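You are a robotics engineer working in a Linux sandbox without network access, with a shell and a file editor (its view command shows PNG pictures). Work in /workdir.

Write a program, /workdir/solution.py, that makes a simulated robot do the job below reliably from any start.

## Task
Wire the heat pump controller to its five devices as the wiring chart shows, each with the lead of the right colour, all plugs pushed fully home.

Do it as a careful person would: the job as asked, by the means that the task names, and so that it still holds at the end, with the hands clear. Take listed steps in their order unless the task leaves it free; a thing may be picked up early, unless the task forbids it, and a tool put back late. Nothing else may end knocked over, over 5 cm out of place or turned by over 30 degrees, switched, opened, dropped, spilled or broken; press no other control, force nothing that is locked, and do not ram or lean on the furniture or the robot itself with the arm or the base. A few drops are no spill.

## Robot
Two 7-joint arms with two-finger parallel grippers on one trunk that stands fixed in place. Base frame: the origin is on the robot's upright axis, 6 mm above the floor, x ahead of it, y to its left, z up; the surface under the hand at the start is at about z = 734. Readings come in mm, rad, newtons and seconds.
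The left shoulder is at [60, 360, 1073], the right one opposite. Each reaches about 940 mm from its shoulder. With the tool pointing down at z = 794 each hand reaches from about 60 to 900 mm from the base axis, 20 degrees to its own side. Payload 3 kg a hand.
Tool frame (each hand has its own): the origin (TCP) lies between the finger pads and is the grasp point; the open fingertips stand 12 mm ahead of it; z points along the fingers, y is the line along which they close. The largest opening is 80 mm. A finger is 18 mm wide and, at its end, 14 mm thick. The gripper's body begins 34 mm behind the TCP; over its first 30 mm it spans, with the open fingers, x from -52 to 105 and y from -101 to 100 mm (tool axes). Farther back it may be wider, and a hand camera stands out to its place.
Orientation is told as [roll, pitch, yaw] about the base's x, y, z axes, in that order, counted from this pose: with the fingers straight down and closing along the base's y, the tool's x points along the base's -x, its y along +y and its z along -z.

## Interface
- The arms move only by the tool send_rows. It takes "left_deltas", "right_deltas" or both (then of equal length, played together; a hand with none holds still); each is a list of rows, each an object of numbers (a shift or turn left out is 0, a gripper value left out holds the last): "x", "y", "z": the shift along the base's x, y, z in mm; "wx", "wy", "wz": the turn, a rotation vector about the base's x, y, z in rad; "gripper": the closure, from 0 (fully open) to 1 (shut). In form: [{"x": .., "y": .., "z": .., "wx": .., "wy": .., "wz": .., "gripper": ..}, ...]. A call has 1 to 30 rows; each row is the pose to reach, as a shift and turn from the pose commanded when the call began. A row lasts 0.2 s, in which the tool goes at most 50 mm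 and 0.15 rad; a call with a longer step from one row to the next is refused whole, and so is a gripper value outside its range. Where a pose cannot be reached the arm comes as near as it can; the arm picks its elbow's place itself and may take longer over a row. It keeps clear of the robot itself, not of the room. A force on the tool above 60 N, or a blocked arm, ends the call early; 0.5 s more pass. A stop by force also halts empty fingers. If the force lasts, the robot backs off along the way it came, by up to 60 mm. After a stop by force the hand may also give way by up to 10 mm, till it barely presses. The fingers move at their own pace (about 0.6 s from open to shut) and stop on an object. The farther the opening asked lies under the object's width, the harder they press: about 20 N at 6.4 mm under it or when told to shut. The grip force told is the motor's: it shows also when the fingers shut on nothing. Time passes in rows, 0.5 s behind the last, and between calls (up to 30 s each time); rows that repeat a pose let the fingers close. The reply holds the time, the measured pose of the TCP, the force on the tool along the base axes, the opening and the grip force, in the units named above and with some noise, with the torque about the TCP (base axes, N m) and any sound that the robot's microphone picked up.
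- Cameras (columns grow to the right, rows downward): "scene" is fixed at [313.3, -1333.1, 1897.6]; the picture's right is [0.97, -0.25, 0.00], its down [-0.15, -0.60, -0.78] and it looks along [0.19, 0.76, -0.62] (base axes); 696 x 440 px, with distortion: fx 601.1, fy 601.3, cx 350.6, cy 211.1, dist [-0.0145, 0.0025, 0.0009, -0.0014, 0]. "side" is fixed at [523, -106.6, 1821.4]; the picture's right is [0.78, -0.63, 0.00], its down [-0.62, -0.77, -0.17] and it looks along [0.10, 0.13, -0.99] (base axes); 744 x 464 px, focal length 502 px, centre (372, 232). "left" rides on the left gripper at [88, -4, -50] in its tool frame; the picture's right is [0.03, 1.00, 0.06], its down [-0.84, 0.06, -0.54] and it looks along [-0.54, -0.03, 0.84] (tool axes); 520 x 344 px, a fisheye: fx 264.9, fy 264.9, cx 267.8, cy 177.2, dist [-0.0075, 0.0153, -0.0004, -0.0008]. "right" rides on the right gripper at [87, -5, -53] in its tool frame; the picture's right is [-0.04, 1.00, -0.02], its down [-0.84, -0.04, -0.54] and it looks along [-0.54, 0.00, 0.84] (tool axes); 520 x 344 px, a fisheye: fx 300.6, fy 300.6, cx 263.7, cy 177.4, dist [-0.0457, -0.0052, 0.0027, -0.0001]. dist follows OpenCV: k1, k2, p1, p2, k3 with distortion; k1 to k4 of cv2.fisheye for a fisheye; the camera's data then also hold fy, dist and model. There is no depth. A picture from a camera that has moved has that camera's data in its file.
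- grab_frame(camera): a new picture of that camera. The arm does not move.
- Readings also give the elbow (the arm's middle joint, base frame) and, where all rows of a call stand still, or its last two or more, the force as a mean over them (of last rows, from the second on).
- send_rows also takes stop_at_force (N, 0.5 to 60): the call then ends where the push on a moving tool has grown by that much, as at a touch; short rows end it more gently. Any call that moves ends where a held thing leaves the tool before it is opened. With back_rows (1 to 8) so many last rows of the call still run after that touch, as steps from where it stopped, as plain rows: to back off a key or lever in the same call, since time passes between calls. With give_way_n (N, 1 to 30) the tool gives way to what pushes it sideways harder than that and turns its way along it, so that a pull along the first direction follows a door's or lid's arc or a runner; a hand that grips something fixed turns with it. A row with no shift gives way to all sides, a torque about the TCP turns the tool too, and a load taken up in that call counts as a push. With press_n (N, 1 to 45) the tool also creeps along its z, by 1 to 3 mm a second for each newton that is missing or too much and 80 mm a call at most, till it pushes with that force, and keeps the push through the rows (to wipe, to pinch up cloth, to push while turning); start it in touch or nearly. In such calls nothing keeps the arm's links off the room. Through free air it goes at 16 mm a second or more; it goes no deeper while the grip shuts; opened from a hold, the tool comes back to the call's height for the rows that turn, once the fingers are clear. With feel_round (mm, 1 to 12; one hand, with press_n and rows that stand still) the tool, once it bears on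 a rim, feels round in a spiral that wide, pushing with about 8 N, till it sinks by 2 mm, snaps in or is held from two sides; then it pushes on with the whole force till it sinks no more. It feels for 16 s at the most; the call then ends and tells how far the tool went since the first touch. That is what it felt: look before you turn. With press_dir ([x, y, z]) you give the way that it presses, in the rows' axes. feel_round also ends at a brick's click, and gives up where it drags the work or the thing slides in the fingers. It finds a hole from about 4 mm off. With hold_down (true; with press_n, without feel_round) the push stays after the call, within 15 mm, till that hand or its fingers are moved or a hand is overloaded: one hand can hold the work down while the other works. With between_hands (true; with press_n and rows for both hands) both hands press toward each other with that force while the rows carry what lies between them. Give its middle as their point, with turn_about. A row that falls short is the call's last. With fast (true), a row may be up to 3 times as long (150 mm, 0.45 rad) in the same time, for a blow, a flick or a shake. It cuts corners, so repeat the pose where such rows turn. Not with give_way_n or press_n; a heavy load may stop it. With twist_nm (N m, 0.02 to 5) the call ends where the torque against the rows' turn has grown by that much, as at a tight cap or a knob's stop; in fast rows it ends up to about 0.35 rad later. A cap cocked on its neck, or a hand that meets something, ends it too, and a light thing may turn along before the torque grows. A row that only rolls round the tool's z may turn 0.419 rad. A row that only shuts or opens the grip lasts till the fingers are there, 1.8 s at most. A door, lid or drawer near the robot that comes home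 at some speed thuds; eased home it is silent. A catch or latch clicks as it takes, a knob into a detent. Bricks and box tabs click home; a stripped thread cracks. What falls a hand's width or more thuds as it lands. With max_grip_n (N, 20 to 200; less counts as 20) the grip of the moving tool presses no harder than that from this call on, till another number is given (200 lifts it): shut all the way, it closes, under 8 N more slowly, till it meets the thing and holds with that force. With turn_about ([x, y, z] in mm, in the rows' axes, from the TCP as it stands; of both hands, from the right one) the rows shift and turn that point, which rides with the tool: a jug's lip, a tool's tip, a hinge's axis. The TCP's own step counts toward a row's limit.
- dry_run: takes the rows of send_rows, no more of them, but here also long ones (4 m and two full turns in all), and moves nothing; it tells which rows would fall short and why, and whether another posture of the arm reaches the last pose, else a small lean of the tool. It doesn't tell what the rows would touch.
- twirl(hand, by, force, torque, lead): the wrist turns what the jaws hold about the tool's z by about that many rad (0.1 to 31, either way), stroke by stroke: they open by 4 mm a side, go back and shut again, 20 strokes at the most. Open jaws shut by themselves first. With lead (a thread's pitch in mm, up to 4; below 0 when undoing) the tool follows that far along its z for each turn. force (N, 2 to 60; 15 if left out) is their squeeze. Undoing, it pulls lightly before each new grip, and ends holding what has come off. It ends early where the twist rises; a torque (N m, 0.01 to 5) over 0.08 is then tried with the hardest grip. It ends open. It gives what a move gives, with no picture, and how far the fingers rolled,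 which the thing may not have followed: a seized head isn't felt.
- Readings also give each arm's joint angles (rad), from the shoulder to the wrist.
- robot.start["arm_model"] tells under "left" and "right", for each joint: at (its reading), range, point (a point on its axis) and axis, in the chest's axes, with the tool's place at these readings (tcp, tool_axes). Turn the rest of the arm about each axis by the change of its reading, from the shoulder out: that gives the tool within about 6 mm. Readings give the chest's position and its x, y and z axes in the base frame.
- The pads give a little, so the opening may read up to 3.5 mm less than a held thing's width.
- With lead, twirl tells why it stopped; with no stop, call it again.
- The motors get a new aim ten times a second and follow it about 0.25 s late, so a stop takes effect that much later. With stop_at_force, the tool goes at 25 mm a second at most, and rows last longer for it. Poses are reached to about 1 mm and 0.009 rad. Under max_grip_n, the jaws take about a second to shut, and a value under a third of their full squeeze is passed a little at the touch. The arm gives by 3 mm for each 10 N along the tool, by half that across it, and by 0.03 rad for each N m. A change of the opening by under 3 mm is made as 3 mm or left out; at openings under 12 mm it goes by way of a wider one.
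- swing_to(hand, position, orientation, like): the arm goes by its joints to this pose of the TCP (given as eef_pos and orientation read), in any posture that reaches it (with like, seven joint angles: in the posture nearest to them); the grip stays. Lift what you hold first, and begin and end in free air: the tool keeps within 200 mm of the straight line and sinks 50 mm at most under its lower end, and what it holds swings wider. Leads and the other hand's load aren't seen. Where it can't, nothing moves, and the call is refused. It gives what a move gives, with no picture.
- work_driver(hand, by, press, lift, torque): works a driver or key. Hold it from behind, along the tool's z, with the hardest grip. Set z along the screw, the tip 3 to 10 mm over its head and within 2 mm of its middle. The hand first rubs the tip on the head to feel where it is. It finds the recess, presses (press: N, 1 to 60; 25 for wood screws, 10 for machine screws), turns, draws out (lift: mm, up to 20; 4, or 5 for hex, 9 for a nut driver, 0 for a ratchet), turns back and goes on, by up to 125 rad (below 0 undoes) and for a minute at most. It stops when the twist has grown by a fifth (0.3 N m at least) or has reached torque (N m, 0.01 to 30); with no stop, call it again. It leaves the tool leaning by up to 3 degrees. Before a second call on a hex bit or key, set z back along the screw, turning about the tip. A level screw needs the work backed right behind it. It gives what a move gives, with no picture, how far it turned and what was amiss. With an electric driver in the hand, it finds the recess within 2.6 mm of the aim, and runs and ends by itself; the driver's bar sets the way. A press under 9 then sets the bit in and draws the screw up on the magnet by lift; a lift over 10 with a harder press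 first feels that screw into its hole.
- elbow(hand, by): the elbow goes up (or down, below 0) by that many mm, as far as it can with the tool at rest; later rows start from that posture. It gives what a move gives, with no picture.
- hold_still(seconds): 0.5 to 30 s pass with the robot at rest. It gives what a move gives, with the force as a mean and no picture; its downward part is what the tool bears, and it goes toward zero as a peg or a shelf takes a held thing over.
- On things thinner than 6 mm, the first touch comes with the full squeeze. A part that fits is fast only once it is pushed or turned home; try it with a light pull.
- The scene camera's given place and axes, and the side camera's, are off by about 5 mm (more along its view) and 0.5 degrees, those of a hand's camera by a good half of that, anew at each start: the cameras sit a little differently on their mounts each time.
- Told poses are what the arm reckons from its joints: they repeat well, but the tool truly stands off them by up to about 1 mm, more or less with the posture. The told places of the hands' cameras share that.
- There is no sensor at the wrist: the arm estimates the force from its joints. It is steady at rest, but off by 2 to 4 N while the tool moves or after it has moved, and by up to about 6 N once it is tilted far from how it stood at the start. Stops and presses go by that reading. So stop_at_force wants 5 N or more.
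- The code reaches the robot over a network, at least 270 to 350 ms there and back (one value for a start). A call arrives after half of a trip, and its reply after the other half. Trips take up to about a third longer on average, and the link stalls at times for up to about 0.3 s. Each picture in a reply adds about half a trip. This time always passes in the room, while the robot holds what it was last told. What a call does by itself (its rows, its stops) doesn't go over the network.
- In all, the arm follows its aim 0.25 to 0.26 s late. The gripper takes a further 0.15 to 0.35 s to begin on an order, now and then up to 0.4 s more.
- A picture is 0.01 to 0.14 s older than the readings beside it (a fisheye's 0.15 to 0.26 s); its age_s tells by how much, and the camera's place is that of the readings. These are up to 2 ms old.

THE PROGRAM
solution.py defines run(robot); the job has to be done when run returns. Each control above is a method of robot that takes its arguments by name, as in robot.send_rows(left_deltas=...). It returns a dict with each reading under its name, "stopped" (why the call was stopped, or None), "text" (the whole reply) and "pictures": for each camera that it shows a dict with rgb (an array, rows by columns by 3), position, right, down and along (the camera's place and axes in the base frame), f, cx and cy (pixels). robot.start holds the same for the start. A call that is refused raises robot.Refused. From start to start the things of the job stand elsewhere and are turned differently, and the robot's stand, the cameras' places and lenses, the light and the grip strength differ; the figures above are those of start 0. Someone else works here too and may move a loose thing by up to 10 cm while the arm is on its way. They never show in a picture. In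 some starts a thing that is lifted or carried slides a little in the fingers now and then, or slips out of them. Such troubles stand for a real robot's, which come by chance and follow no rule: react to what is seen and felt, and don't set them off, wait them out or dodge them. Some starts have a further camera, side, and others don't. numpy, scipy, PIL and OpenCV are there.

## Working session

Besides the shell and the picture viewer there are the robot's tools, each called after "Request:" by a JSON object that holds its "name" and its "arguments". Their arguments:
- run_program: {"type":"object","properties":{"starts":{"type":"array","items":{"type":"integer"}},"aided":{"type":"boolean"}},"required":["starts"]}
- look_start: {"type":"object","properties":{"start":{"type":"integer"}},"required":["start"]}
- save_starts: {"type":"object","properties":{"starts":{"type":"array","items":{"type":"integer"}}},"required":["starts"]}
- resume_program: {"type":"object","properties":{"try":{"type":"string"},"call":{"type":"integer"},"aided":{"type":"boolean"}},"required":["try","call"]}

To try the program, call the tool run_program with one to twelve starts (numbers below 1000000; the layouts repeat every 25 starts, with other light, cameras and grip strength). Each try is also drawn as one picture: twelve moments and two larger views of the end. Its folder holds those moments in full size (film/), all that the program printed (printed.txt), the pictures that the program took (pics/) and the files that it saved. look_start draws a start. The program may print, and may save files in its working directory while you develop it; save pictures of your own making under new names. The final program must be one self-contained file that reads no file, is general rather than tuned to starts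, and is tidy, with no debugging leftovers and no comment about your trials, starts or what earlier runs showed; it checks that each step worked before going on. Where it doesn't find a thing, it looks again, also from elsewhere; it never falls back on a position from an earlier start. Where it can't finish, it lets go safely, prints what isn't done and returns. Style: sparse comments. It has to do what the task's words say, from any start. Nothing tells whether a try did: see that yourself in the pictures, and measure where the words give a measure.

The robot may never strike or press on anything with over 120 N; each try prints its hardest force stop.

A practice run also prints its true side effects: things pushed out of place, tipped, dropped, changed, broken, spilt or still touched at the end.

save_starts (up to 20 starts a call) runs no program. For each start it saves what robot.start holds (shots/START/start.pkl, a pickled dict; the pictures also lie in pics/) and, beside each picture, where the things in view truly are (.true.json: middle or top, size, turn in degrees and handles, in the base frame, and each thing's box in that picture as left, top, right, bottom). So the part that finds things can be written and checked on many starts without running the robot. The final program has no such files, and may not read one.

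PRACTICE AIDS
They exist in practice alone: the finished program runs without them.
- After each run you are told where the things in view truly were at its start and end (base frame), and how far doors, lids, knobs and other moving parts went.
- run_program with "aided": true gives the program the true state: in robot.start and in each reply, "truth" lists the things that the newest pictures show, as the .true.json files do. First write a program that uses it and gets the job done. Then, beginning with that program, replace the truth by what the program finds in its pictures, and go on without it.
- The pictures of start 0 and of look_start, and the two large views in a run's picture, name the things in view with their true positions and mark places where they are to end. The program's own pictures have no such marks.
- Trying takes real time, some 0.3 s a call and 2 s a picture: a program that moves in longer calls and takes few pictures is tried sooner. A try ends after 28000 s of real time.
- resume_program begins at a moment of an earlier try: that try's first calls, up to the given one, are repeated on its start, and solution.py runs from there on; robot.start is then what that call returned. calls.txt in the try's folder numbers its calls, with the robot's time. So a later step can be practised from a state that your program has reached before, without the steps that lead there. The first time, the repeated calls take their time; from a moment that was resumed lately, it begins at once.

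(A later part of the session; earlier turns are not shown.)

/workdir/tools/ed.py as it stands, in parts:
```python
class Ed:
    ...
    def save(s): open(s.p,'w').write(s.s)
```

Request:
{"name": "run_program", "arguments": {"starts": [148,149,150,151,152,153,154,155,156,157,158,159]}}

```text
start 148: the program ran to its end; ended at 1186 s after 493 calls; force stops 0; side effects: none; picture: runs/030_start148/film.png
truly, at the start (base frame, mm): green lead middle [523.0, 304.0, 741.0]; green plug middle [560.0, 172.0, 748.0], turned -131.0 degrees; green plug middle [630.0, 214.0, 749.0], turned -153.0 degrees; red lead middle [640.0, 161.0, 745.0]; red plug middle [684.0, 33.0, 749.0], turned -150.0 degrees; red plug middle [727.0, 53.0, 749.0], turned -147.0 degrees; yellow lead middle [669.0, 116.0, 745.0]; yellow plug middle [585.0, 9.0, 748.0], turned 153.0 degrees; yellow plug middle [623.0, -12.0, 748.0], turned 151.0 degrees; blue lead middle [700.0, -239.0, 744.0]; blue plug middle [659.0, -117.0, 748.0], turned -1.0 degrees; blue plug middle [683.0, -101.0, 748.0], turned 9.0 degrees; white lead middle [582.0, -365.0, 744.0]; white plug middle [563.0, -228.0, 748.0], turned 16.0 degrees; white plug middle [603.0, -236.0, 748.0], turned 5.0 degrees
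truly, at the end (base frame, mm): green lead middle [658.0, -97.0, 765.0]; green plug middle [762.0, -257.0, 785.0], turned -91.0 degrees; green plug middle [755.0, 66.0, 785.0], turned -88.0 degrees; red lead middle [661.0, 119.0, 764.0]; red plug middle [752.0, 222.0, 785.0], turned -88.0 degrees; red plug middle [754.0, 115.0, 785.0], turned -90.0 degrees; yellow lead middle [658.0, -186.0, 762.0]; yellow plug middle [764.0, -347.0, 785.0], turned -90.0 degrees; yellow plug middle [757.0, -31.0, 785.0], turned -89.0 degrees; blue lead middle [659.0, 178.0, 768.0]; blue plug middle [756.0, 17.0, 785.0], turned -89.0 degrees; blue plug middle [749.0, 332.0, 785.0], turned -88.0 degrees; white lead middle [648.0, -151.0, 760.0]; white plug middle [760.0, -172.0, 785.0], turned -89.0 degrees; white plug middle [758.0, -80.0, 785.0], turned -88.0 degrees

start 149: the program ran to its end; ended at 1137 s after 465 calls; force stops 0; side effects: none; picture: runs/030_start149/film.png
truly, at the start (base frame, mm): green lead middle [553.0, 388.0, 744.0]; green plug middle [567.0, 249.0, 748.0], turned -164.0 degrees; green plug middle [590.0, 265.0, 748.0], turned -172.0 degrees; red lead middle [682.0, 209.0, 744.0]; red plug middle [686.0, 93.0, 748.0], turned -150.0 degrees; red plug middle [731.0, 69.0, 748.0], turned -173.0 degrees; yellow lead middle [524.0, 164.0, 743.0]; yellow plug middle [621.0, 98.0, 748.0], turned -151.0 degrees; yellow plug middle [611.0, 56.0, 748.0], turned -129.0 degrees; blue lead middle [690.0, -225.0, 744.0]; blue plug middle [643.0, -100.0, 748.0], turned -3.0 degrees; blue plug middle [762.0, -91.0, 748.0], turned -24.0 degrees; white lead middle [617.0, -257.0, 744.0]; white plug middle [574.0, -118.0, 748.0], turned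 13.0 degrees; white plug middle [596.0, -143.0, 748.0], turned 31.0 degrees
truly, at the end (base frame, mm): green lead middle [667.0, -60.0, 767.0]; green plug middle [764.0, -206.0, 783.0], turned -87.0 degrees; green plug middle [747.0, 115.0, 783.0], turned -86.0 degrees; red lead middle [621.0, 213.0, 757.0]; red plug middle [739.0, 273.0, 783.0], turned -87.0 degrees; red plug middle [744.0, 162.0, 783.0], turned -87.0 degrees; yellow lead middle [662.0, -133.0, 764.0]; yellow plug middle [752.0, 22.0, 783.0], turned -87.0 degrees; yellow plug middle [768.0, -296.0, 783.0], turned -87.0 degrees; blue lead middle [649.0, 226.0, 776.0]; blue plug middle [749.0, 69.0, 783.0], turned -88.0 degrees; blue plug middle [733.0, 383.0, 783.0], turned -87.0 degrees; white lead middle [670.0, -83.0, 764.0]; white plug middle [759.0, -121.0, 784.0], turned -86.0 degrees; white plug middle [754.0, -25.0, 783.0], turned -88.0 degrees

start 150: the program ran to its end; ended at 1155 s after 489 calls; force stops 0; side effects: none; picture: runs/030_start150/film.png
truly, at the start (base frame, mm): green lead middle [526.0, 239.0, 736.0]; green plug middle [577.0, 111.0, 741.0], turned -138.0 degrees; green plug middle [595.0, 130.0, 741.0], turned -162.0 degrees; red lead middle [661.0, 201.0, 737.0]; red plug middle [711.0, 68.0, 741.0], turned -141.0 degrees; red plug middle [753.0, 107.0, 741.0], turned -138.0 degrees; yellow lead middle [643.0, -9.0, 737.0]; yellow plug middle [577.0, -126.0, 741.0], turned 153.0 degrees; yellow plug middle [626.0, -147.0, 741.0], turned 158.0 degrees; blue lead middle [715.0, -286.0, 738.0]; blue plug middle [778.0, -157.0, 741.0], turned -18.0 degrees; blue plug middle [796.0, -192.0, 741.0], turned -30.0 degrees; white lead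 middle [681.0, -368.0, 737.0]; white plug middle [600.0, -261.0, 741.0], turned 13.0 degrees; white plug middle [699.0, -220.0, 742.0], turned 4.0 degrees; spray can middle [926.0, 324.0, 834.0], turned 134.0 degrees
truly, at the end (base frame, mm): green lead middle [702.0, -109.0, 763.0]; green plug middle [769.0, 46.0, 776.0], turned -84.0 degrees; green plug middle [804.0, -275.0, 778.0], turned -85.0 degrees; red lead middle [696.0, 64.0, 772.0]; red plug middle [753.0, 202.0, 777.0], turned -83.0 degrees; red plug middle [765.0, 94.0, 777.0], turned -84.0 degrees; yellow lead middle [695.0, -221.0, 759.0]; yellow plug middle [814.0, -364.0, 777.0], turned -85.0 degrees; yellow plug middle [780.0, -49.0, 778.0], turned -84.0 degrees; blue lead middle [705.0, 125.0, 773.0]; blue plug middle [741.0, 311.0, 777.0], turned -80.0 degrees; blue plug middle [775.0, -1.0, 777.0], turned -85.0 degrees; white lead middle [719.0, -58.0, 769.0]; white plug middle [785.0, -96.0, 777.0], turned -87.0 degrees; white plug middle [795.0, -190.0, 777.0], turned -84.0 degrees

start 151: the program ran to its end; ended at 936 s after 390 calls; force stops 0; side effects: none; picture: runs/030_start151/film.png
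truly, at the start (base frame, mm): green lead middle [543.0, 405.0, 744.0]; green plug middle [549.0, 269.0, 748.0], turned -167.0 degrees; green plug middle [562.0, 275.0, 748.0], turned -167.0 degrees; red lead middle [630.0, 222.0, 744.0]; red plug middle [631.0, 85.0, 748.0], turned -170.0 degrees; red plug middle [674.0, 93.0, 748.0], turned -170.0 degrees; yellow lead middle [568.0, 70.0, 744.0]; yellow plug middle [540.0, -61.0, 748.0], turned -177.0 degrees; yellow plug middle [601.0, -67.0, 748.0], turned -167.0 degrees; blue lead middle [686.0, -136.0, 744.0]; blue plug middle [649.0, -5.0, 748.0], turned 7.0 degrees; blue plug middle [693.0, 0.0, 748.0], turned 7.0 degrees; white lead middle [590.0, -274.0, 744.0]; white plug middle [587.0, -128.0, 748.0], turned 3.0 degrees; white plug middle [622.0, -159.0, 748.0], turned 17.0 degrees
truly, at the end (base frame, mm): green lead middle [646.0, -29.0, 768.0]; green plug middle [757.0, -183.0, 785.0], turned -86.0 degrees; green plug middle [735.0, 140.0, 785.0], turned -86.0 degrees; red lead middle [607.0, 239.0, 761.0]; red plug middle [731.0, 189.0, 784.0], turned -87.0 degrees; red plug middle [724.0, 296.0, 785.0], turned -86.0 degrees; yellow lead middle [649.0, -121.0, 764.0]; yellow plug middle [763.0, -273.0, 785.0], turned -86.0 degrees; yellow plug middle [741.0, 43.0, 785.0], turned -86.0 degrees; blue lead middle [637.0, 241.0, 769.0]; blue plug middle [738.0, 91.0, 785.0], turned -86.0 degrees; blue plug middle [716.0, 405.0, 785.0], turned -86.0 degrees; white lead middle [618.0, -54.0, 756.0]; white plug middle [745.0, -6.0, 785.0], turned -86.0 degrees; white plug middle [751.0, -98.0, 785.0], turned -86.0 degrees

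start 152: the program ran to its end; ended at 941 s after 391 calls; force stops 0; side effects: none; picture: runs/030_start152/film.png
truly, at the start (base frame, mm): green lead middle [652.0, 210.0, 746.0]; green plug middle [585.0, 92.0, 750.0], turned 159.0 degrees; green plug middle [653.0, 71.0, 750.0], turned -179.0 degrees; red lead middle [669.0, -1.0, 746.0]; red plug middle [664.0, -135.0, 750.0], turned 170.0 degrees; red plug middle [734.0, -122.0, 750.0], turned -151.0 degrees; yellow lead middle [613.0, -55.0, 746.0]; yellow plug middle [597.0, -186.0, 750.0], turned -180.0 degrees; yellow plug middle [614.0, -180.0, 750.0], turned 171.0 degrees; blue lead middle [712.0, -342.0, 746.0]; blue plug middle [687.0, -228.0, 750.0], turned -16.0 degrees; blue plug middle [710.0, -196.0, 750.0], turned 20.0 degrees; white lead middle [600.0, -512.0, 746.0]; white plug middle [544.0, -384.0, 750.0], turned 15.0 degrees; white plug middle [620.0, -376.0, 750.0], turned 10.0 degrees; leak-finder spray middle [984.0, 194.0, 837.0], turned -66.0 degrees
truly, at the end (base frame, mm): green lead middle [671.0, -261.0, 765.0]; green plug middle [756.0, -428.0, 785.0], turned -96.0 degrees; green plug middle [787.0, -108.0, 785.0], turned -95.0 degrees; red lead middle [677.0, 2.0, 759.0]; red plug middle [802.0, 50.0, 785.0], turned -96.0 degrees; red plug middle [791.0, -62.0, 785.0], turned -96.0 degrees; yellow lead middle [662.0, -354.0, 765.0]; yellow plug middle [747.0, -517.0, 785.0], turned -97.0 degrees; yellow plug middle [778.0, -201.0, 785.0], turned -95.0 degrees; blue lead middle [717.0, 11.0, 776.0]; blue plug middle [782.0, -154.0, 785.0], turned -96.0 degrees; blue plug middle [813.0, 159.0, 785.0], turned -95.0 degrees; white lead middle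 [647.0, -292.0, 759.0]; white plug middle [764.0, -344.0, 785.0], turned -96.0 degrees; white plug middle [774.0, -247.0, 785.0], turned -95.0 degrees

start 153: the program ran to its end; ended at 1159 s after 483 calls; force stops 0; side effects: none; picture: runs/030_start153/film.png
truly, at the start (base frame, mm): green lead middle [601.0, 308.0, 735.0]; green plug middle [622.0, 171.0, 740.0], turned -151.0 degrees; green plug middle [696.0, 206.0, 740.0], turned -135.0 degrees; red lead middle [755.0, 166.0, 735.0]; red plug middle [711.0, 54.0, 740.0], turned -171.0 degrees; red plug middle [736.0, 22.0, 740.0], turned 164.0 degrees; yellow lead middle [668.0, -78.0, 739.0]; yellow plug middle [690.0, -185.0, 740.0], turned 165.0 degrees; yellow plug middle [732.0, -196.0, 740.0], turned 165.0 degrees; blue lead middle [642.0, -164.0, 736.0]; blue plug middle [668.0, -30.0, 740.0], turned -20.0 degrees; blue plug middle [709.0, -45.0, 740.0], turned -20.0 degrees; white lead middle [579.0, -290.0, 735.0]; white plug middle [585.0, -154.0, 740.0], turned -12.0 degrees; white plug middle [629.0, -163.0, 740.0], turned -12.0 degrees
truly, at the end (base frame, mm): green lead middle [696.0, -98.0, 768.0]; green plug middle [777.0, 67.0, 776.0], turned 85.0 degrees; green plug middle [744.0, -255.0, 777.0], turned 84.0 degrees; red lead middle [673.0, 166.0, 754.0]; red plug middle [782.0, 116.0, 776.0], turned -96.0 degrees; red plug middle [792.0, 222.0, 776.0], turned -95.0 degrees; yellow lead middle [657.0, -183.0, 763.0]; yellow plug middle [734.0, -344.0, 776.0], turned -97.0 degrees; yellow plug middle [767.0, -30.0, 777.0], turned 85.0 degrees; blue lead middle [699.0, 186.0, 767.0]; blue plug middle [772.0, 19.0, 777.0], turned -98.0 degrees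; blue plug middle [804.0, 332.0, 776.0], turned -95.0 degrees; white lead middle [628.0, -113.0, 749.0]; white plug middle [762.0, -79.0, 776.0], turned -96.0 degrees; white plug middle [752.0, -170.0, 777.0], turned -96.0 degrees

start 154: the program ran to its end; ended at 1058 s after 443 calls; force stops 0; side effects: none; picture: runs/030_start154/film.png
truly, at the start (base frame, mm): green lead middle [575.0, 326.0, 746.0]; green plug middle [583.0, 187.0, 750.0], turned -165.0 degrees; green plug middle [620.0, 204.0, 750.0], turned -176.0 degrees; red lead middle [753.0, 123.0, 746.0]; red plug middle [698.0, 15.0, 750.0], turned 158.0 degrees; red plug middle [732.0, -5.0, 751.0], turned 107.0 degrees; yellow lead middle [646.0, 3.0, 746.0]; yellow plug middle [582.0, -108.0, 750.0], turned 132.0 degrees; yellow plug middle [663.0, -138.0, 750.0], turned 173.0 degrees; blue lead middle [724.0, -270.0, 746.0]; blue plug middle [685.0, -150.0, 750.0], turned 0.0 degrees; blue plug middle [735.0, -125.0, 750.0], turned 7.0 degrees; white lead middle [630.0, -395.0, 747.0]; white plug middle [612.0, -271.0, 750.0], turned 24.0 degrees; white plug middle [642.0, -259.0, 751.0], turned -11.0 degrees
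truly, at the end (base frame, mm): green lead middle [701.0, -117.0, 776.0]; green plug middle [782.0, 47.0, 786.0], turned -88.0 degrees; red lead middle [658.0, 161.0, 765.0]; red plug middle [781.0, 94.0, 786.0], turned -89.0 degrees; red plug middle [779.0, 206.0, 786.0], turned 91.0 degrees; yellow lead middle [685.0, -211.0, 765.0]; yellow plug middle [790.0, -364.0, 786.0], turned -90.0 degrees; yellow plug middle [784.0, -46.0, 786.0], turned -88.0 degrees; blue lead middle [697.0, 158.0, 772.0]; blue plug middle [783.0, 1.0, 786.0], turned -90.0 degrees; blue plug middle [777.0, 316.0, 786.0], turned -88.0 degrees; white lead middle [667.0, -131.0, 763.0]; white plug middle [787.0, -189.0, 785.0], turned -89.0 degrees; white plug middle [785.0, -92.0, 786.0], turned -89.0 degrees

start 155: the program ran to its end; ended at 1080 s after 458 calls; force stops 0; side effects: none; picture: runs/030_start155/film.png
truly, at the start (base frame, mm): green lead middle [681.0, 317.0, 743.0]; green plug middle [626.0, 221.0, 748.0], turned 176.0 degrees; green plug middle [572.0, 227.0, 748.0], turned 142.0 degrees; red lead middle [700.0, 125.0, 743.0]; red plug middle [707.0, -24.0, 748.0], turned 154.0 degrees; red plug middle [702.0, 34.0, 748.0], turned 145.0 degrees; yellow lead middle [580.0, 43.0, 743.0]; yellow plug middle [579.0, -94.0, 748.0], turned 178.0 degrees; yellow plug middle [633.0, -83.0, 748.0], turned -161.0 degrees; blue lead middle [754.0, -223.0, 743.0]; blue plug middle [707.0, -123.0, 748.0], turned 20.0 degrees; blue plug middle [718.0, -75.0, 748.0], turned 33.0 degrees; white lead middle [718.0, -400.0, 743.0]; white plug middle [639.0, -291.0, 748.0], turned 64.0 degrees; white plug middle [689.0, -274.0, 748.0], turned 7.0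 degrees
truly, at the end (base frame, mm): green lead middle [683.0, -100.0, 766.0]; green plug middle [788.0, -263.0, 785.0], turned -96.0 degrees; green plug middle [774.0, 61.0, 784.0], turned -86.0 degrees; red lead middle [651.0, 145.0, 774.0]; red plug middle [772.0, 110.0, 784.0], turned -88.0 degrees; red plug middle [767.0, 216.0, 785.0], turned 84.0 degrees; yellow lead middle [681.0, -199.0, 761.0]; yellow plug middle [792.0, -352.0, 784.0], turned -88.0 degrees; yellow plug middle [779.0, -37.0, 784.0], turned -87.0 degrees; blue lead middle [665.0, 169.0, 779.0]; blue plug middle [763.0, 326.0, 785.0], turned -87.0 degrees; blue plug middle [776.0, 12.0, 785.0], turned -88.0 degrees; white lead middle [655.0, -119.0, 756.0]; white plug middle [781.0, -86.0, 785.0], turned -87.0 degrees; white plug middle [785.0, -178.0, 784.0], turned -87.0 degrees

start 156: the program ran to its end; ended at 1265 s after 542 calls; force stops 0; side effects: none; picture: runs/030_start156/film.png
truly, at the start (base frame, mm): green lead middle [659.0, 252.0, 746.0]; green plug middle [548.0, 188.0, 750.0], turned 131.0 degrees; green plug middle [589.0, 121.0, 750.0], turned 134.0 degrees; red lead middle [719.0, 113.0, 746.0]; red plug middle [654.0, -9.0, 750.0], turned 159.0 degrees; red plug middle [717.0, -24.0, 750.0], turned 173.0 degrees; yellow lead middle [559.0, 25.0, 746.0]; yellow plug middle [605.0, -103.0, 750.0], turned -151.0 degrees; yellow plug middle [643.0, -82.0, 750.0], turned -151.0 degrees; blue lead middle [705.0, -299.0, 746.0]; blue plug middle [743.0, -164.0, 750.0], turned -29.0 degrees; blue plug middle [761.0, -188.0, 750.0], turned -36.0 degrees; white lead middle [692.0, -345.0, 747.0]; white plug middle [574.0, -304.0, 750.0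], turned 33.0 degrees; white plug middle [624.0, -201.0, 750.0], turned 47.0 degrees; spray can middle [951.0, 253.0, 843.0], turned 67.0 degrees
truly, at the end (base frame, mm): green lead middle [688.0, -175.0, 787.0]; green plug middle [759.0, -32.0, 786.0], turned -90.0 degrees; green plug middle [764.0, -355.0, 787.0], turned -89.0 degrees; red lead middle [640.0, 58.0, 760.0]; red plug middle [757.0, 125.0, 786.0], turned -89.0 degrees; red plug middle [758.0, 16.0, 786.0], turned -89.0 degrees; yellow lead middle [665.0, -291.0, 760.0]; yellow plug middle [766.0, -445.0, 787.0], turned -89.0 degrees; yellow plug middle [761.0, -128.0, 787.0], turned -89.0 degrees; blue lead middle [705.0, 53.0, 794.0]; blue plug middle [760.0, -79.0, 786.0], turned -91.0 degrees; blue plug middle [755.0, 234.0, 786.0], turned -85.0 degrees; white lead middle [639.0, -227.0, 758.0]; white plug middle [763.0, -270.0, 786.0], turned -90.0 degrees; white plug middle [762.0, -176.0, 786.0], turned -89.0 degrees

start 157: the program ran to its end; ended at 1081 s after 444 calls; force stops 0; side effects: none; picture: runs/030_start157/film.png
truly, at the start (base frame, mm): green lead middle [656.0, 320.0, 733.0]; green plug middle [585.0, 218.0, 737.0], turned 166.0 degrees; green plug middle [625.0, 180.0, 737.0], turned -175.0 degrees; red lead middle [724.0, 202.0, 733.0]; red plug middle [636.0, 78.0, 737.0], turned 148.0 degrees; red plug middle [745.0, 79.0, 737.0], turned 136.0 degrees; yellow lead middle [563.0, 39.0, 732.0]; yellow plug middle [567.0, -98.0, 737.0], turned -168.0 degrees; yellow plug middle [637.0, -78.0, 737.0], turned -141.0 degrees; blue lead middle [732.0, -146.0, 733.0]; blue plug middle [680.0, -22.0, 737.0], turned 24.0 degrees; blue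 plug middle [735.0, -8.0, 737.0], turned 26.0 degrees; white lead middle [538.0, -408.0, 731.0]; white plug middle [543.0, -259.0, 737.0], turned -20.0 degrees; white plug middle [599.0, -302.0, 737.0], turned 8.0 degrees
truly, at the end (base frame, mm): green lead middle [686.0, -132.0, 773.0]; green plug middle [776.0, 29.0, 774.0], turned -93.0 degrees; green plug middle [759.0, -294.0, 774.0], turned -93.0 degrees; red lead middle [659.0, 132.0, 749.0]; red plug middle [784.0, 185.0, 774.0], turned -93.0 degrees; red plug middle [779.0, 78.0, 774.0], turned -94.0 degrees; yellow lead middle [658.0, -223.0, 751.0]; yellow plug middle [754.0, -384.0, 774.0], turned -94.0 degrees; yellow plug middle [771.0, -69.0, 773.0], turned -95.0 degrees; blue lead middle [679.0, 146.0, 754.0]; blue plug middle [790.0, 294.0, 774.0], turned -92.0 degrees; blue plug middle [773.0, -20.0, 774.0], turned -94.0 degrees; white lead middle [643.0, -156.0, 745.0]; white plug middle [763.0, -210.0, 774.0], turned -93.0 degrees; white plug middle [768.0, -117.0, 774.0], turned -93.0 degrees

start 158: the program ran to its end; ended at 1215 s after 507 calls; force stops 0; side effects: none; picture: runs/030_start158/film.png
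truly, at the start (base frame, mm): green lead middle [663.0, 386.0, 746.0]; green plug middle [599.0, 275.0, 750.0], turned 161.0 degrees; green plug middle [609.0, 258.0, 750.0], turned 146.0 degrees; red lead middle [782.0, 160.0, 777.0]; red plug middle [705.0, 64.0, 750.0], turned 144.0 degrees; red plug middle [740.0, 38.0, 750.0], turned 144.0 degrees; yellow lead middle [670.0, 148.0, 746.0]; yellow plug middle [625.0, 19.0, 750.0], turned 159.0 degrees; yellow plug middle [647.0, 20.0, 750.0], turned 163.0 degrees; blue lead middle [721.0, -214.0, 747.0]; blue plug middle [691.0, -107.0, 750.0], turned -29.0 degrees; blue plug middle [739.0, -63.0, 750.0], turned 5.0 degrees; white lead middle [657.0, -227.0, 746.0]; white plug middle [608.0, -89.0, 750.0], turned 7.0 degrees; white plug middle [632.0, -114.0, 750.0], turned 32.0 degrees; leak-finder spray middle [980.0, -299.0, 837.0], turned 15.0 degrees
truly, at the end (base frame, mm): green lead middle [690.0, -112.0, 785.0]; green plug middle [777.0, -273.0, 785.0], turned -94.0 degrees; green plug middle [783.0, 48.0, 786.0], turned -89.0 degrees; red lead middle [672.0, 166.0, 760.0]; red plug middle [787.0, 206.0, 785.0], turned -92.0 degrees; red plug middle [785.0, 96.0, 785.0], turned -93.0 degrees; yellow lead middle [719.0, -171.0, 788.0]; yellow plug middle [782.0, -46.0, 785.0], turned -90.0 degrees; yellow plug middle [775.0, -363.0, 786.0], turned -92.0 degrees; blue lead middle [731.0, 154.0, 771.0]; blue plug middle [782.0, 2.0, 785.0], turned -92.0 degrees; blue plug middle [789.0, 317.0, 786.0], turned -91.0 degrees; white lead middle [654.0, -139.0, 769.0]; white plug middle [781.0, -93.0, 786.0], turned 88.0 degrees; white plug middle [779.0, -188.0, 785.0], turned 86.0 degrees

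start 159: the program ran to its end; ended at 1148 s after 496 calls; force stops 0; side effects: none; picture: runs/030_start159/film.png
truly, at the start (base frame, mm): green lead middle [656.0, 371.0, 746.0]; green plug middle [618.0, 290.0, 751.0], turned -173.0 degrees; green plug middle [597.0, 225.0, 751.0], turned 148.0 degrees; red lead middle [712.0, 263.0, 746.0]; red plug middle [631.0, 154.0, 751.0], turned 132.0 degrees; red plug middle [711.0, 129.0, 751.0], turned -162.0 degrees; yellow lead middle [570.0, 64.0, 746.0]; yellow plug middle [596.0, -78.0, 751.0], turned -162.0 degrees; yellow plug middle [621.0, -49.0, 751.0], turned -168.0 degrees; blue lead middle [711.0, -217.0, 746.0]; blue plug middle [679.0, -80.0, 751.0], turned -8.0 degrees; blue plug middle [722.0, -97.0, 751.0], turned 40.0 degrees; white lead middle [608.0, -313.0, 746.0]; white plug middle [585.0, -178.0, 751.0], turned 10.0 degrees; white plug middle [640.0, -181.0, 751.0], turned -21.0 degrees
truly, at the end (base frame, mm): green lead middle [702.0, -68.0, 776.0]; green plug middle [773.0, 102.0, 787.0], turned -86.0 degrees; green plug middle [789.0, -220.0, 787.0], turned -87.0 degrees; red lead middle [648.0, 200.0, 760.0]; red plug middle [766.0, 259.0, 787.0], turned -87.0 degrees; red plug middle [771.0, 150.0, 787.0], turned -87.0 degrees; yellow lead middle [686.0, -145.0, 764.0]; yellow plug middle [793.0, -310.0, 787.0], turned -88.0 degrees; yellow plug middle [778.0, 6.0, 787.0], turned -87.0 degrees; blue lead middle [679.0, 208.0, 774.0]; blue plug middle [776.0, 55.0, 787.0], turned -88.0 degrees; blue plug middle [760.0, 369.0, 787.0], turned -87.0 degrees; white lead middle [655.0, -104.0, 757.0]; white plug middle [780.0, -42.0, 786.0], turned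 -86.0 degrees; white plug middle [785.0, -135.0, 787.0], turned -87.0 degrees; poe oil bottle middle [863.0, -510.0, 854.0], turned 117.0 degrees
```

```bash
cd /workdir && tail -qn1 runs/030_*/out.txt; cat runs/030_*/printed.txt | head -30; for d in runs/030_*; do echo $d $(grep -c FAILED $d/out.txt) thud:$(grep -c thud $d/out.txt) pop:$(grep -c "pop" $d/out.txt); done; grep pads runs/030_*/out.txt | head -60; tools/brief.sh 30 154 | grep -E '==|<|push|haul|draw'; ls runs/030_start154 runs/030_start154/film
```

```text
All ten plugs are home.
All ten plugs are home.
All ten plugs are home.
All ten plugs are home.
All ten plugs are home.
All ten plugs are home.
All ten plugs are home.
All ten plugs are home.
All ten plugs are home.
All ten plugs are home.
All ten plugs are home.
All ten plugs are home.
runs/030_start148 0 thud:0 pop:0
runs/030_start149 2 thud:0 pop:0
runs/030_start150 0 thud:1 pop:0
runs/030_start151 0 thud:0 pop:0
runs/030_start152 0 thud:0 pop:0
runs/030_start153 0 thud:0 pop:0
runs/030_start154 0 thud:0 pop:0
runs/030_start155 0 thud:0 pop:0
runs/030_start156 4 thud:0 pop:0
runs/030_start157 0 thud:0 pop:0
runs/030_start158 2 thud:0 pop:0
runs/030_start159 0 thud:0 pop:0
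runs/030_start148/out.txt:[138 27s]   pads [0. 0.]
runs/030_start148/out.txt:[188 37s]   pads [0. 0.]
runs/030_start148/out.txt:[241 45s]   pads [0. 0.]
runs/030_start148/out.txt:[382 59s]   pads [0. 0.]
runs/030_start148/out.txt:[403 62s]   pads [0. 0.]
runs/030_start148/out.txt:[424 64s]   pads [0. 0.]
runs/030_start149/out.txt:[71 17s]   pads [0. 0.]
runs/030_start149/out.txt:[178 32s]   pads [0. 0.]
runs/030_start149/out.txt:[232 40s]   pads [0. 0.]
runs/030_start149/out.txt:[310 52s]   pads [0. 0.]
runs/030_start149/out.txt:[361 57s]   pads [0.   0.38]
runs/030_start149/out.txt:[365 57s]   pads [0. 0.]
runs/030_start150/out.txt:[202 30s]   pads [0. 0.]
runs/030_start150/out.txt:[226 32s]   pads [0. 0.]
runs/030_start150/out.txt:[250 35s]   pads [0. 0.]
runs/030_start150/out.txt:[298 40s]   pads [0.28 0.  ]
runs/030_start150/out.txt:[301 40s]   pads [0. 0.]
runs/030_start150/out.txt:[322 43s]   pads [0. 0.]
runs/030_start150/out.txt:[343 47s]   pads [0. 0.]
runs/030_start150/out.txt:[450 56s]   pads [0. 0.]
runs/030_start151/out.txt:[253 35s]   pads [0. 0.]
runs/030_start151/out.txt:[302 39s]   pads [0. 0.]
runs/030_start151/out.txt:[351 43s]   pads [0. 0.]
runs/030_start152/out.txt:[169 27s]   pads [0. 0.]
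runs/030_start152/out.txt:[247 36s]   pads [0. 0.]
runs/030_start152/out.txt:[324 42s]   pads [0. 0.]
runs/030_start153/out.txt:[108 20s]   pads [0. 0.]
runs/030_start153/out.txt:[224 34s]   pads [0. 0.]
runs/030_start153/out.txt:[274 41s]   pads [0. 0.]
runs/030_start153/out.txt:[351 50s]   pads [0. 0.]
runs/030_start153/out.txt:[401 54s]   pads [0. 0.]
runs/030_start153/out.txt:[422 56s]   pads [0. 0.]
runs/030_start153/out.txt:[443 58s]   pads [0. 0.]
runs/030_start154/out.txt:[302 36s]   pads [0. 0.]
runs/030_start154/out.txt:[323 39s]   pads [0. 0.]
runs/030_start154/out.txt:[403 45s]   pads [0. 0.]
runs/030_start155/out.txt:[179 38s]   pads [0. 0.]
runs/030_start155/out.txt:[233 45s]   pads [0. 0.]
runs/030_start155/out.txt:[310 54s]   pads [0. 0.]
runs/030_start155/out.txt:[418 60s]   pads [0. 0.]
runs/030_start156/out.txt:[169 27s]   pads [0. 0.]
runs/030_start156/out.txt:[219 34s]   pads [0. 0.]
runs/030_start156/out.txt:[274 41s]   pads [0. 0.]
runs/030_start156/out.txt:[345 53s]   pads [0. 0.]
runs/030_start156/out.txt:[421 59s]   pads [0. 0.]
runs/030_start156/out.txt:[440 61s]   pads [0. 0.]
runs/030_start156/out.txt:[462 64s]   pads [0. 0.]
runs/030_start156/out.txt:[481 66s]   pads [0. 0.]
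runs/030_start156/out.txt:[503 68s]   pads [0. 0.]
runs/030_start157/out.txt:[81 15s]   pads [0. 0.]
runs/030_start157/out.txt:[187 31s]   pads [0. 0.]
runs/030_start157/out.txt:[268 42s]   pads [0. 0.]
runs/030_start157/out.txt:[327 48s]   pads [0. 0.]
runs/030_start157/out.txt:[405 55s]   pads [0. 0.]
runs/030_start158/out.txt:[53 14s]   pads [0.01 0.  ]
runs/030_start158/out.txt:[157 30s]   pads [0. 0.]
runs/030_start158/out.txt:[372 56s]   pads [0. 0.]
runs/030_start158/out.txt:[421 61s]   pads [0. 0.]
runs/030_start158/out.txt:[440 64s]   pads [0.02 0.  ]
runs/030_start159/out.txt:[252 33s]   pads [0. 0.]
== runs/030_start154
0 @38 0+10 y(214,-103,7,-139) R plug 9 c1.1/2.9 o33 w12.6 n5 -2.4:37 <regrip> n7 2.5:44
3 @130 2+8 r(132,-47,6,-124) L plug 2 c1.9/1.9 o24e42 w12.6 n6 0.4:37 <regrip> n7 3.2:48
runs/030_start154:
calls.txt
film
film.png
log.pkl
out.txt
pics
printed.txt
scenes.pkl
solution.py

runs/030_start154/film:
00_0s.png
01_29s.png
02_87s.png
03_112s.png
04_147s.png
05_234s.png
06_296s.png
07_429s.png
08_561s.png
09_693s.png
10_951s.png
11_1058s.png
```

View /workdir/runs/030_start154/film.png

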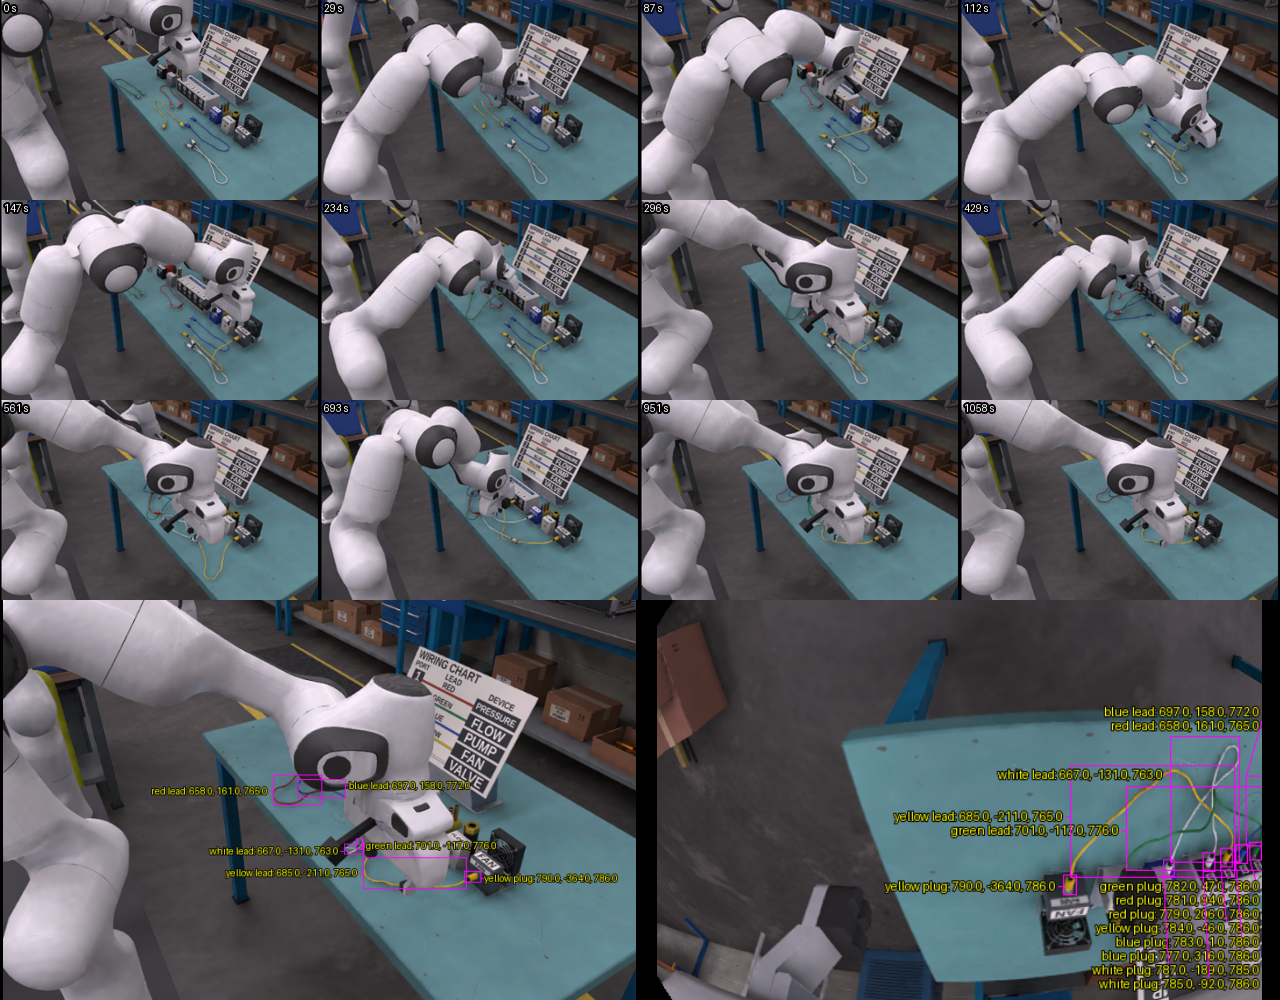

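```bash
cd /workdir && ls runs/030_start154/pics/*.png | tail -6; python3 - <<'E'
import glob
from PIL import Image
f=sorted(glob.glob('/workdir/runs/030_start154/pics/*right.png'))[-3:]
f+=sorted(glob.glob('/workdir/runs/030_start154/pics/*left.png'))[-1:]
ims=[Image.open(x).resize((780,516),Image.LANCZOS) for x in f]
W=Image.new('RGB',(1560,1032))
for i,m in enumerate(ims): W.paste(m,(780*(i%2),516*(i//2)))
W.save('/workdir/tmp/a.png')
E
grep jackfit runs/030_start154/out.txt | tail -10
```

```text
runs/030_start154/pics/483_left.png
runs/030_start154/pics/484_right.png
runs/030_start154/pics/486_left.png
runs/030_start154/pics/487_right.png
runs/030_start154/pics/489_right.png
runs/030_start154/pics/490_left.png
[441 47s] jackfit red 2 0.82 19.0
[441 47s] jackfit red 1 0.87 19.1
[441 47s] jackfit green 3 0.75 19.5
[441 47s] jackfit green 8 0.87 19.2
[441 47s] jackfit blue 4 0.85 19.0
[441 47s] jackfit blue 0 0.81 19.8
[441 47s] jackfit yellow 5 0.79 18.7
[441 47s] jackfit yellow 9 0.86 19.3
[441 47s] jackfit white 6 0.77 18.6
[441 47s] jackfit white 7 0.87 19.0
```

View /workdir/tmp/a.png

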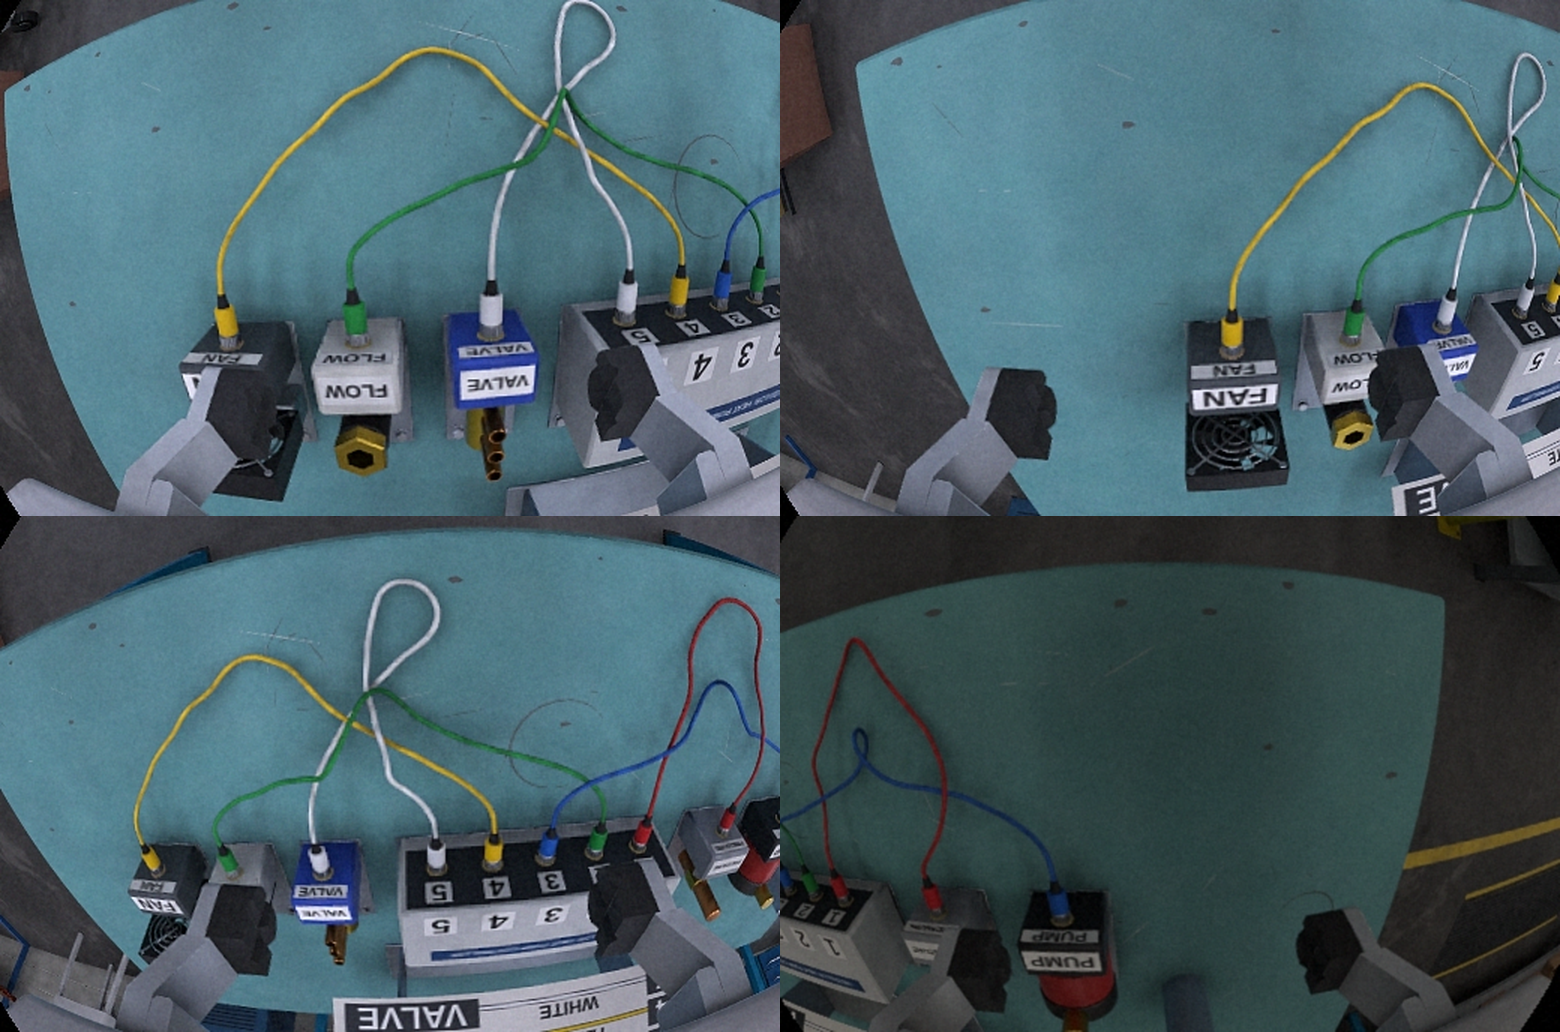

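```bash
cd /workdir; tools/brief.sh 30 149 150 156 158; grep -n -B6 -A6 thud runs/030_start150/out.txt | cut -c1-200
```

```text
== runs/030_start149
0 @38 0+10 w(199,-181,6,100) R plug 6 c1.8/1.8 o24e42 w17.7 <FAILED>
1 @56 0+10 w(201,-185,6,97) R lay_ L86 c-0.1/3.6 o25 w1.3
2 @80 0+10 w(198,-126,7,131) R plug 6 c1.3/1.3 o24 w12.4 n5 0.0:28
3 @109 1+9 r(78,32,7,-61) L plug 1 c1.0/1.0 o33 w12.4 n6 1.4:32
4 @138 2+8 r(52,38,7,-52) L plug 2 c1.3/1.3 o41 w12.6 n7 2.2:37
5 @168 3+7 w(38,-126,12,-23) R lay_ L38 c1.4/3.8 o33e23 w0.0 <FAILED>
6 @187 3+7 b(128,-166,7,90) R plug 4 c0.8/0.8 o24 w12.4 n6 1.8:28
7 @217 4+6 g(188,194,7,-76) L lay_ L44 c-0.1/2.6 o25 w1.3
8 @241 4+6 g(160,200,7,-81) L plug 3 c0.4/0.4 o24 w12.4 n6 1.2:32
9 @270 5+5 y(142,39,7,-62) L plug 5 c1.9/1.9 o33 w12.4 n4 -0.4:18
10 @297 6+4 g(107,206,11,65) L lay_ L98 c-0.1/3.4 o25 w1.6
11 @319 6+4 g(108,-133,7,-17) R plug 8 c0.4/0.4 o24 w12.4 n6 1.8:33
12 @348 7+3 b(16,-144,8,-31) L lay_ L194 c1.9/8.0 o30 w2.7
13 @374 7+3 w(190,-108,8,-147) R plug 7 c1.1/1.4 o33 w12.4 n6 3.2:25
14 @405 8+2 b(164,-18,10,-72) L plug 0 c1.1/1.1 o24 w12.6 n4 -0.1:18
15 @433 9+1 y(182,46,7,87) R plug 9 c0.6/0.6 o24 w12.4 n6 1.6:35
16 @463 10+0
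== runs/030_start150
0 @38 0+10 y(222,-99,7,-124) R plug 9 c2.2/2.2 o51 w12.8 n6 3.5:29
1 @68 1+9 w(216,-244,7,97) R plug 6 c0.4/0.4 o24 w12.6 n5 1.8:26
2 @97 2+8 g(202,137,6,-55) L plug 3 c1.7/1.7 o24e42 w12.8 n7 2.4:42 <regrip> n5 2.4:53
3 @134 3+7 r(73,80,7,-58) L plug 1 c0.8/0.8 o28 w12.8 n5 2.3:22
4 @162 4+6 r(70,128,7,-32) L plug 2 c0.6/0.6 o28 w12.8 n5 1.6:22
5 @190 5+5 y(24,-127,7,37) R lay_ L62 c0.0/2.2 o33 w1.3
6 @211 5+5 b(22,-187,7,60) R lay_ L122 c5.2/9.8 o51 w2.1
7 @235 5+5 b(63,-161,6,49) R lay_ L38 c3.8/6.1 o13 w1.7
8 @259 5+5 b(117,-139,9,24) R plug 4 c1.7/1.9 o24 w13.4 n4 0.2:18
9 @286 6+4 b(73,-146,9,-32) R lay_ L38 c0.0/2.5 o13 w1.5 <thud>
10 @310 6+4 g(39,166,7,11) L lay_ L44 c0.5/2.9 o25 w1.9
11 @331 6+4 g(43,100,7,45) L lay_ L98 c0.3/3.3 o13 w1.9
12 @352 6+4 b(72,-98,7,-7) L plug 0 c3.4/3.4 o28e40 w12.6 n4 0.6:18
13 @381 7+3 w(87,-107,7,-45) R plug 7 c0.5/0.5 o28 w12.6 n5 2.2:23
14 @410 8+2 y(173,-39,6,69) R plug 5 c0.5/0.5 o24 w12.6 n5 3.1:16
15 @438 9+1 g(90,-0,18,-131) L lay_ L74 c0.6/2.8 o25 w2.1
16 @459 9+1 g(160,-83,6,-40) R plug 8 c1.0/1.0 o24 w12.8 n5 2.7:20
17 @487 10+0
== runs/030_start156
0 @38 0+10 w(202,-225,7,121) R plug 7 c0.4/0.4 o24 w13.3 n4 0.4:15
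1 @66 1+9 g(219,274,7,-141) L plug 3 c0.7/0.7 o24 w13.3 n5 1.9:22
2 @96 2+8 r(117,77,7,-110) L plug 1 c0.8/0.8 o28 w13.3 n5 2.4:20
3 @125 3+7 r(70,62,7,-44) R plug 2 c2.5/2.5 o28e27 w13.3 n5 2.5:17
4 @153 4+6 b(35,-88,7,58) R lay_ L74 c1.8/4.6 o30 w2.7
5 @179 4+6 b(123,-35,7,45) R plug 4 c0.6/0.6 o28 w13.3 n5 1.6:20
6 @207 5+5 b(29,-90,7,-45) R lay_ L50 c0.0/2.5 o33 w3.1
7 @228 5+5 w(147,-112,7,115) R plug 6 c0.5/0.5 o24 w13.3 n6 4.5:23
8 @258 6+4 y(171,-20,9,-59) R lay_ L62 c0.7/2.8 o13 w3.1
9 @283 6+4 y(65,-29,6,-36) R plug 5 c3.1/3.1 o28e27 w13.3 <stopped> <FAILED>
10 @305 6+4 y(62,-39,7,-40) R plug 5 c3.5/3.5 o33 w13.3 n5 1.9:19
11 @333 7+3 y(188,-125,16,-161) R lay_ L44 c-0.1/1.9 o25 w2.7
12 @354 7+3 y(116,-245,13,-96) R plug 9 c1.2/1.2 o24 w13.3 n4 0.9:15
13 @382 8+2 b(207,27,7,90) L plug 0 c0.9/0.9 o33 w13.3 n4 1.2:14
14 @410 9+1 g(22,116,7,35) R lay_ L134 c1.5/5.4 o25e38 w0.0 <FAILED>
15 @430 9+1 g(3,135,7,31) L lay_ L62 c6.2/8.7 o33e38 w0.0 <FAILED>
16 @449 9+1 g(21,48,44,0) L haul L248 c2.1/10.7 o25 w3.1
17 @471 9+1 g(29,79,7,-6) L lay_ L110 c0.4/3.2 o13 w0.0 <FAILED>
18 @490 9+1 g(28,72,8,11) R lay_ L86 c0.1/2.7 o33 w2.7
19 @512 9+1 g(146,-19,7,-52) R plug 8 c0.4/0.4 o24 w13.3 n5 2.4:19
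20 @540 10+0
== runs/030_start158
0 @38 0+10 g(202,274,7,-108) L lay_ L50 c-0.1/2.8 o25 w2.4
1 @62 0+10 r(91,65,7,-123) L lay_ L0 c0.5/4.0 o33 w12.8
2 @85 0+10 r(184,107,7,-115) L plug 1 c0.5/0.5 o24 w12.7 n5 0.9:25
3 @114 1+9 r(49,55,7,-39) L plug 2 c1.0/1.0 o33 w12.7 n5 1.3:25
4 @142 2+8 w(187,-99,7,99) R lay_ L74 c-0.0/2.9 o25 w2.0
5 @166 2+8 w(143,-66,7,113) R plug 7 c1.8/1.8 o24e42 w12.7 n5 1.4:25
6 @195 3+7 g(185,267,7,-115) L plug 3 c0.4/0.4 o24 w12.7 n5 1.6:25
7 @224 4+6 b(105,-111,7,67) R plug 4 c1.0/1.0 o24 w12.7 n5 0.7:26
8 @252 5+5 w(161,-103,8,116) R plug 6 c0.5/0.5 o24 w12.8 n5 1.3:25
9 @281 6+4 g(176,217,6,78) R plug 8 c1.1/1.1 o28 w12.7 n15 -1.0:29 <FAILED>
10 @329 6+4 g(115,-279,6,-54) R plug 8 c0.3/0.3 o24 w12.7 n5 2.1:21
11 @357 7+3 y(149,21,6,-103) R lay_ L32 c8.8/11.1 o25 w2.6
12 @381 7+3 y(167,17,7,-112) L plug 5 c1.5/2.2 o24 w12.7 n4 1.1:19
13 @409 8+2 b(35,-30,7,30) R lay_ L170 c2.0/7.2 o25e38 w2.0
14 @430 8+2 y(72,17,7,21) R lay_ L122 c0.9/3.9 o20 w0.0 <FAILED>
15 @449 8+2 y(68,23,8,23) R plug 9 c6.5/6.5 o24 w12.5 n4 -2.0:25
16 @477 9+1 b(202,-54,7,-123) L plug 0 c0.6/0.6 o24 w12.7 n4 0.3:16
17 @505 10+0
208-[286 38s] jackfit white 7 -0.1 18.0
209-[286 39s] options gP2.3/6.8 bL38:2.5/3.0 yP1.1/8.7 wP0.2/5.5
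210-[286 39s] STEP 9 t=654 in 6 loose 4 blue at gap 73 side -146 h 9 hd -32 rise 0.00 right lay_down L38 cost 0.0/2.5 open 13 lean 0.00
211-[290 40s]   down [ 0.1   0.28  0.54  0.    0.   -0.  ] [-0.3  2.6  2. ] 12.6
212-[291 40s]   gripped 1.5
213-[298 40s]   pads [0.28 0.  ]
214:      [299] ['heard: thud']
215-[301 40s]   pads [0. 0.]
216-[301 40s]   done
217-[310 40s] jackfit red 2 0.92 19.3
218-[310 40s] jackfit red 1 0.95 19.6
219-[310 40s] jackfit green 3 0.87 21.6
220-[310 40s] jackfit green 8 -0.03 15.1
```

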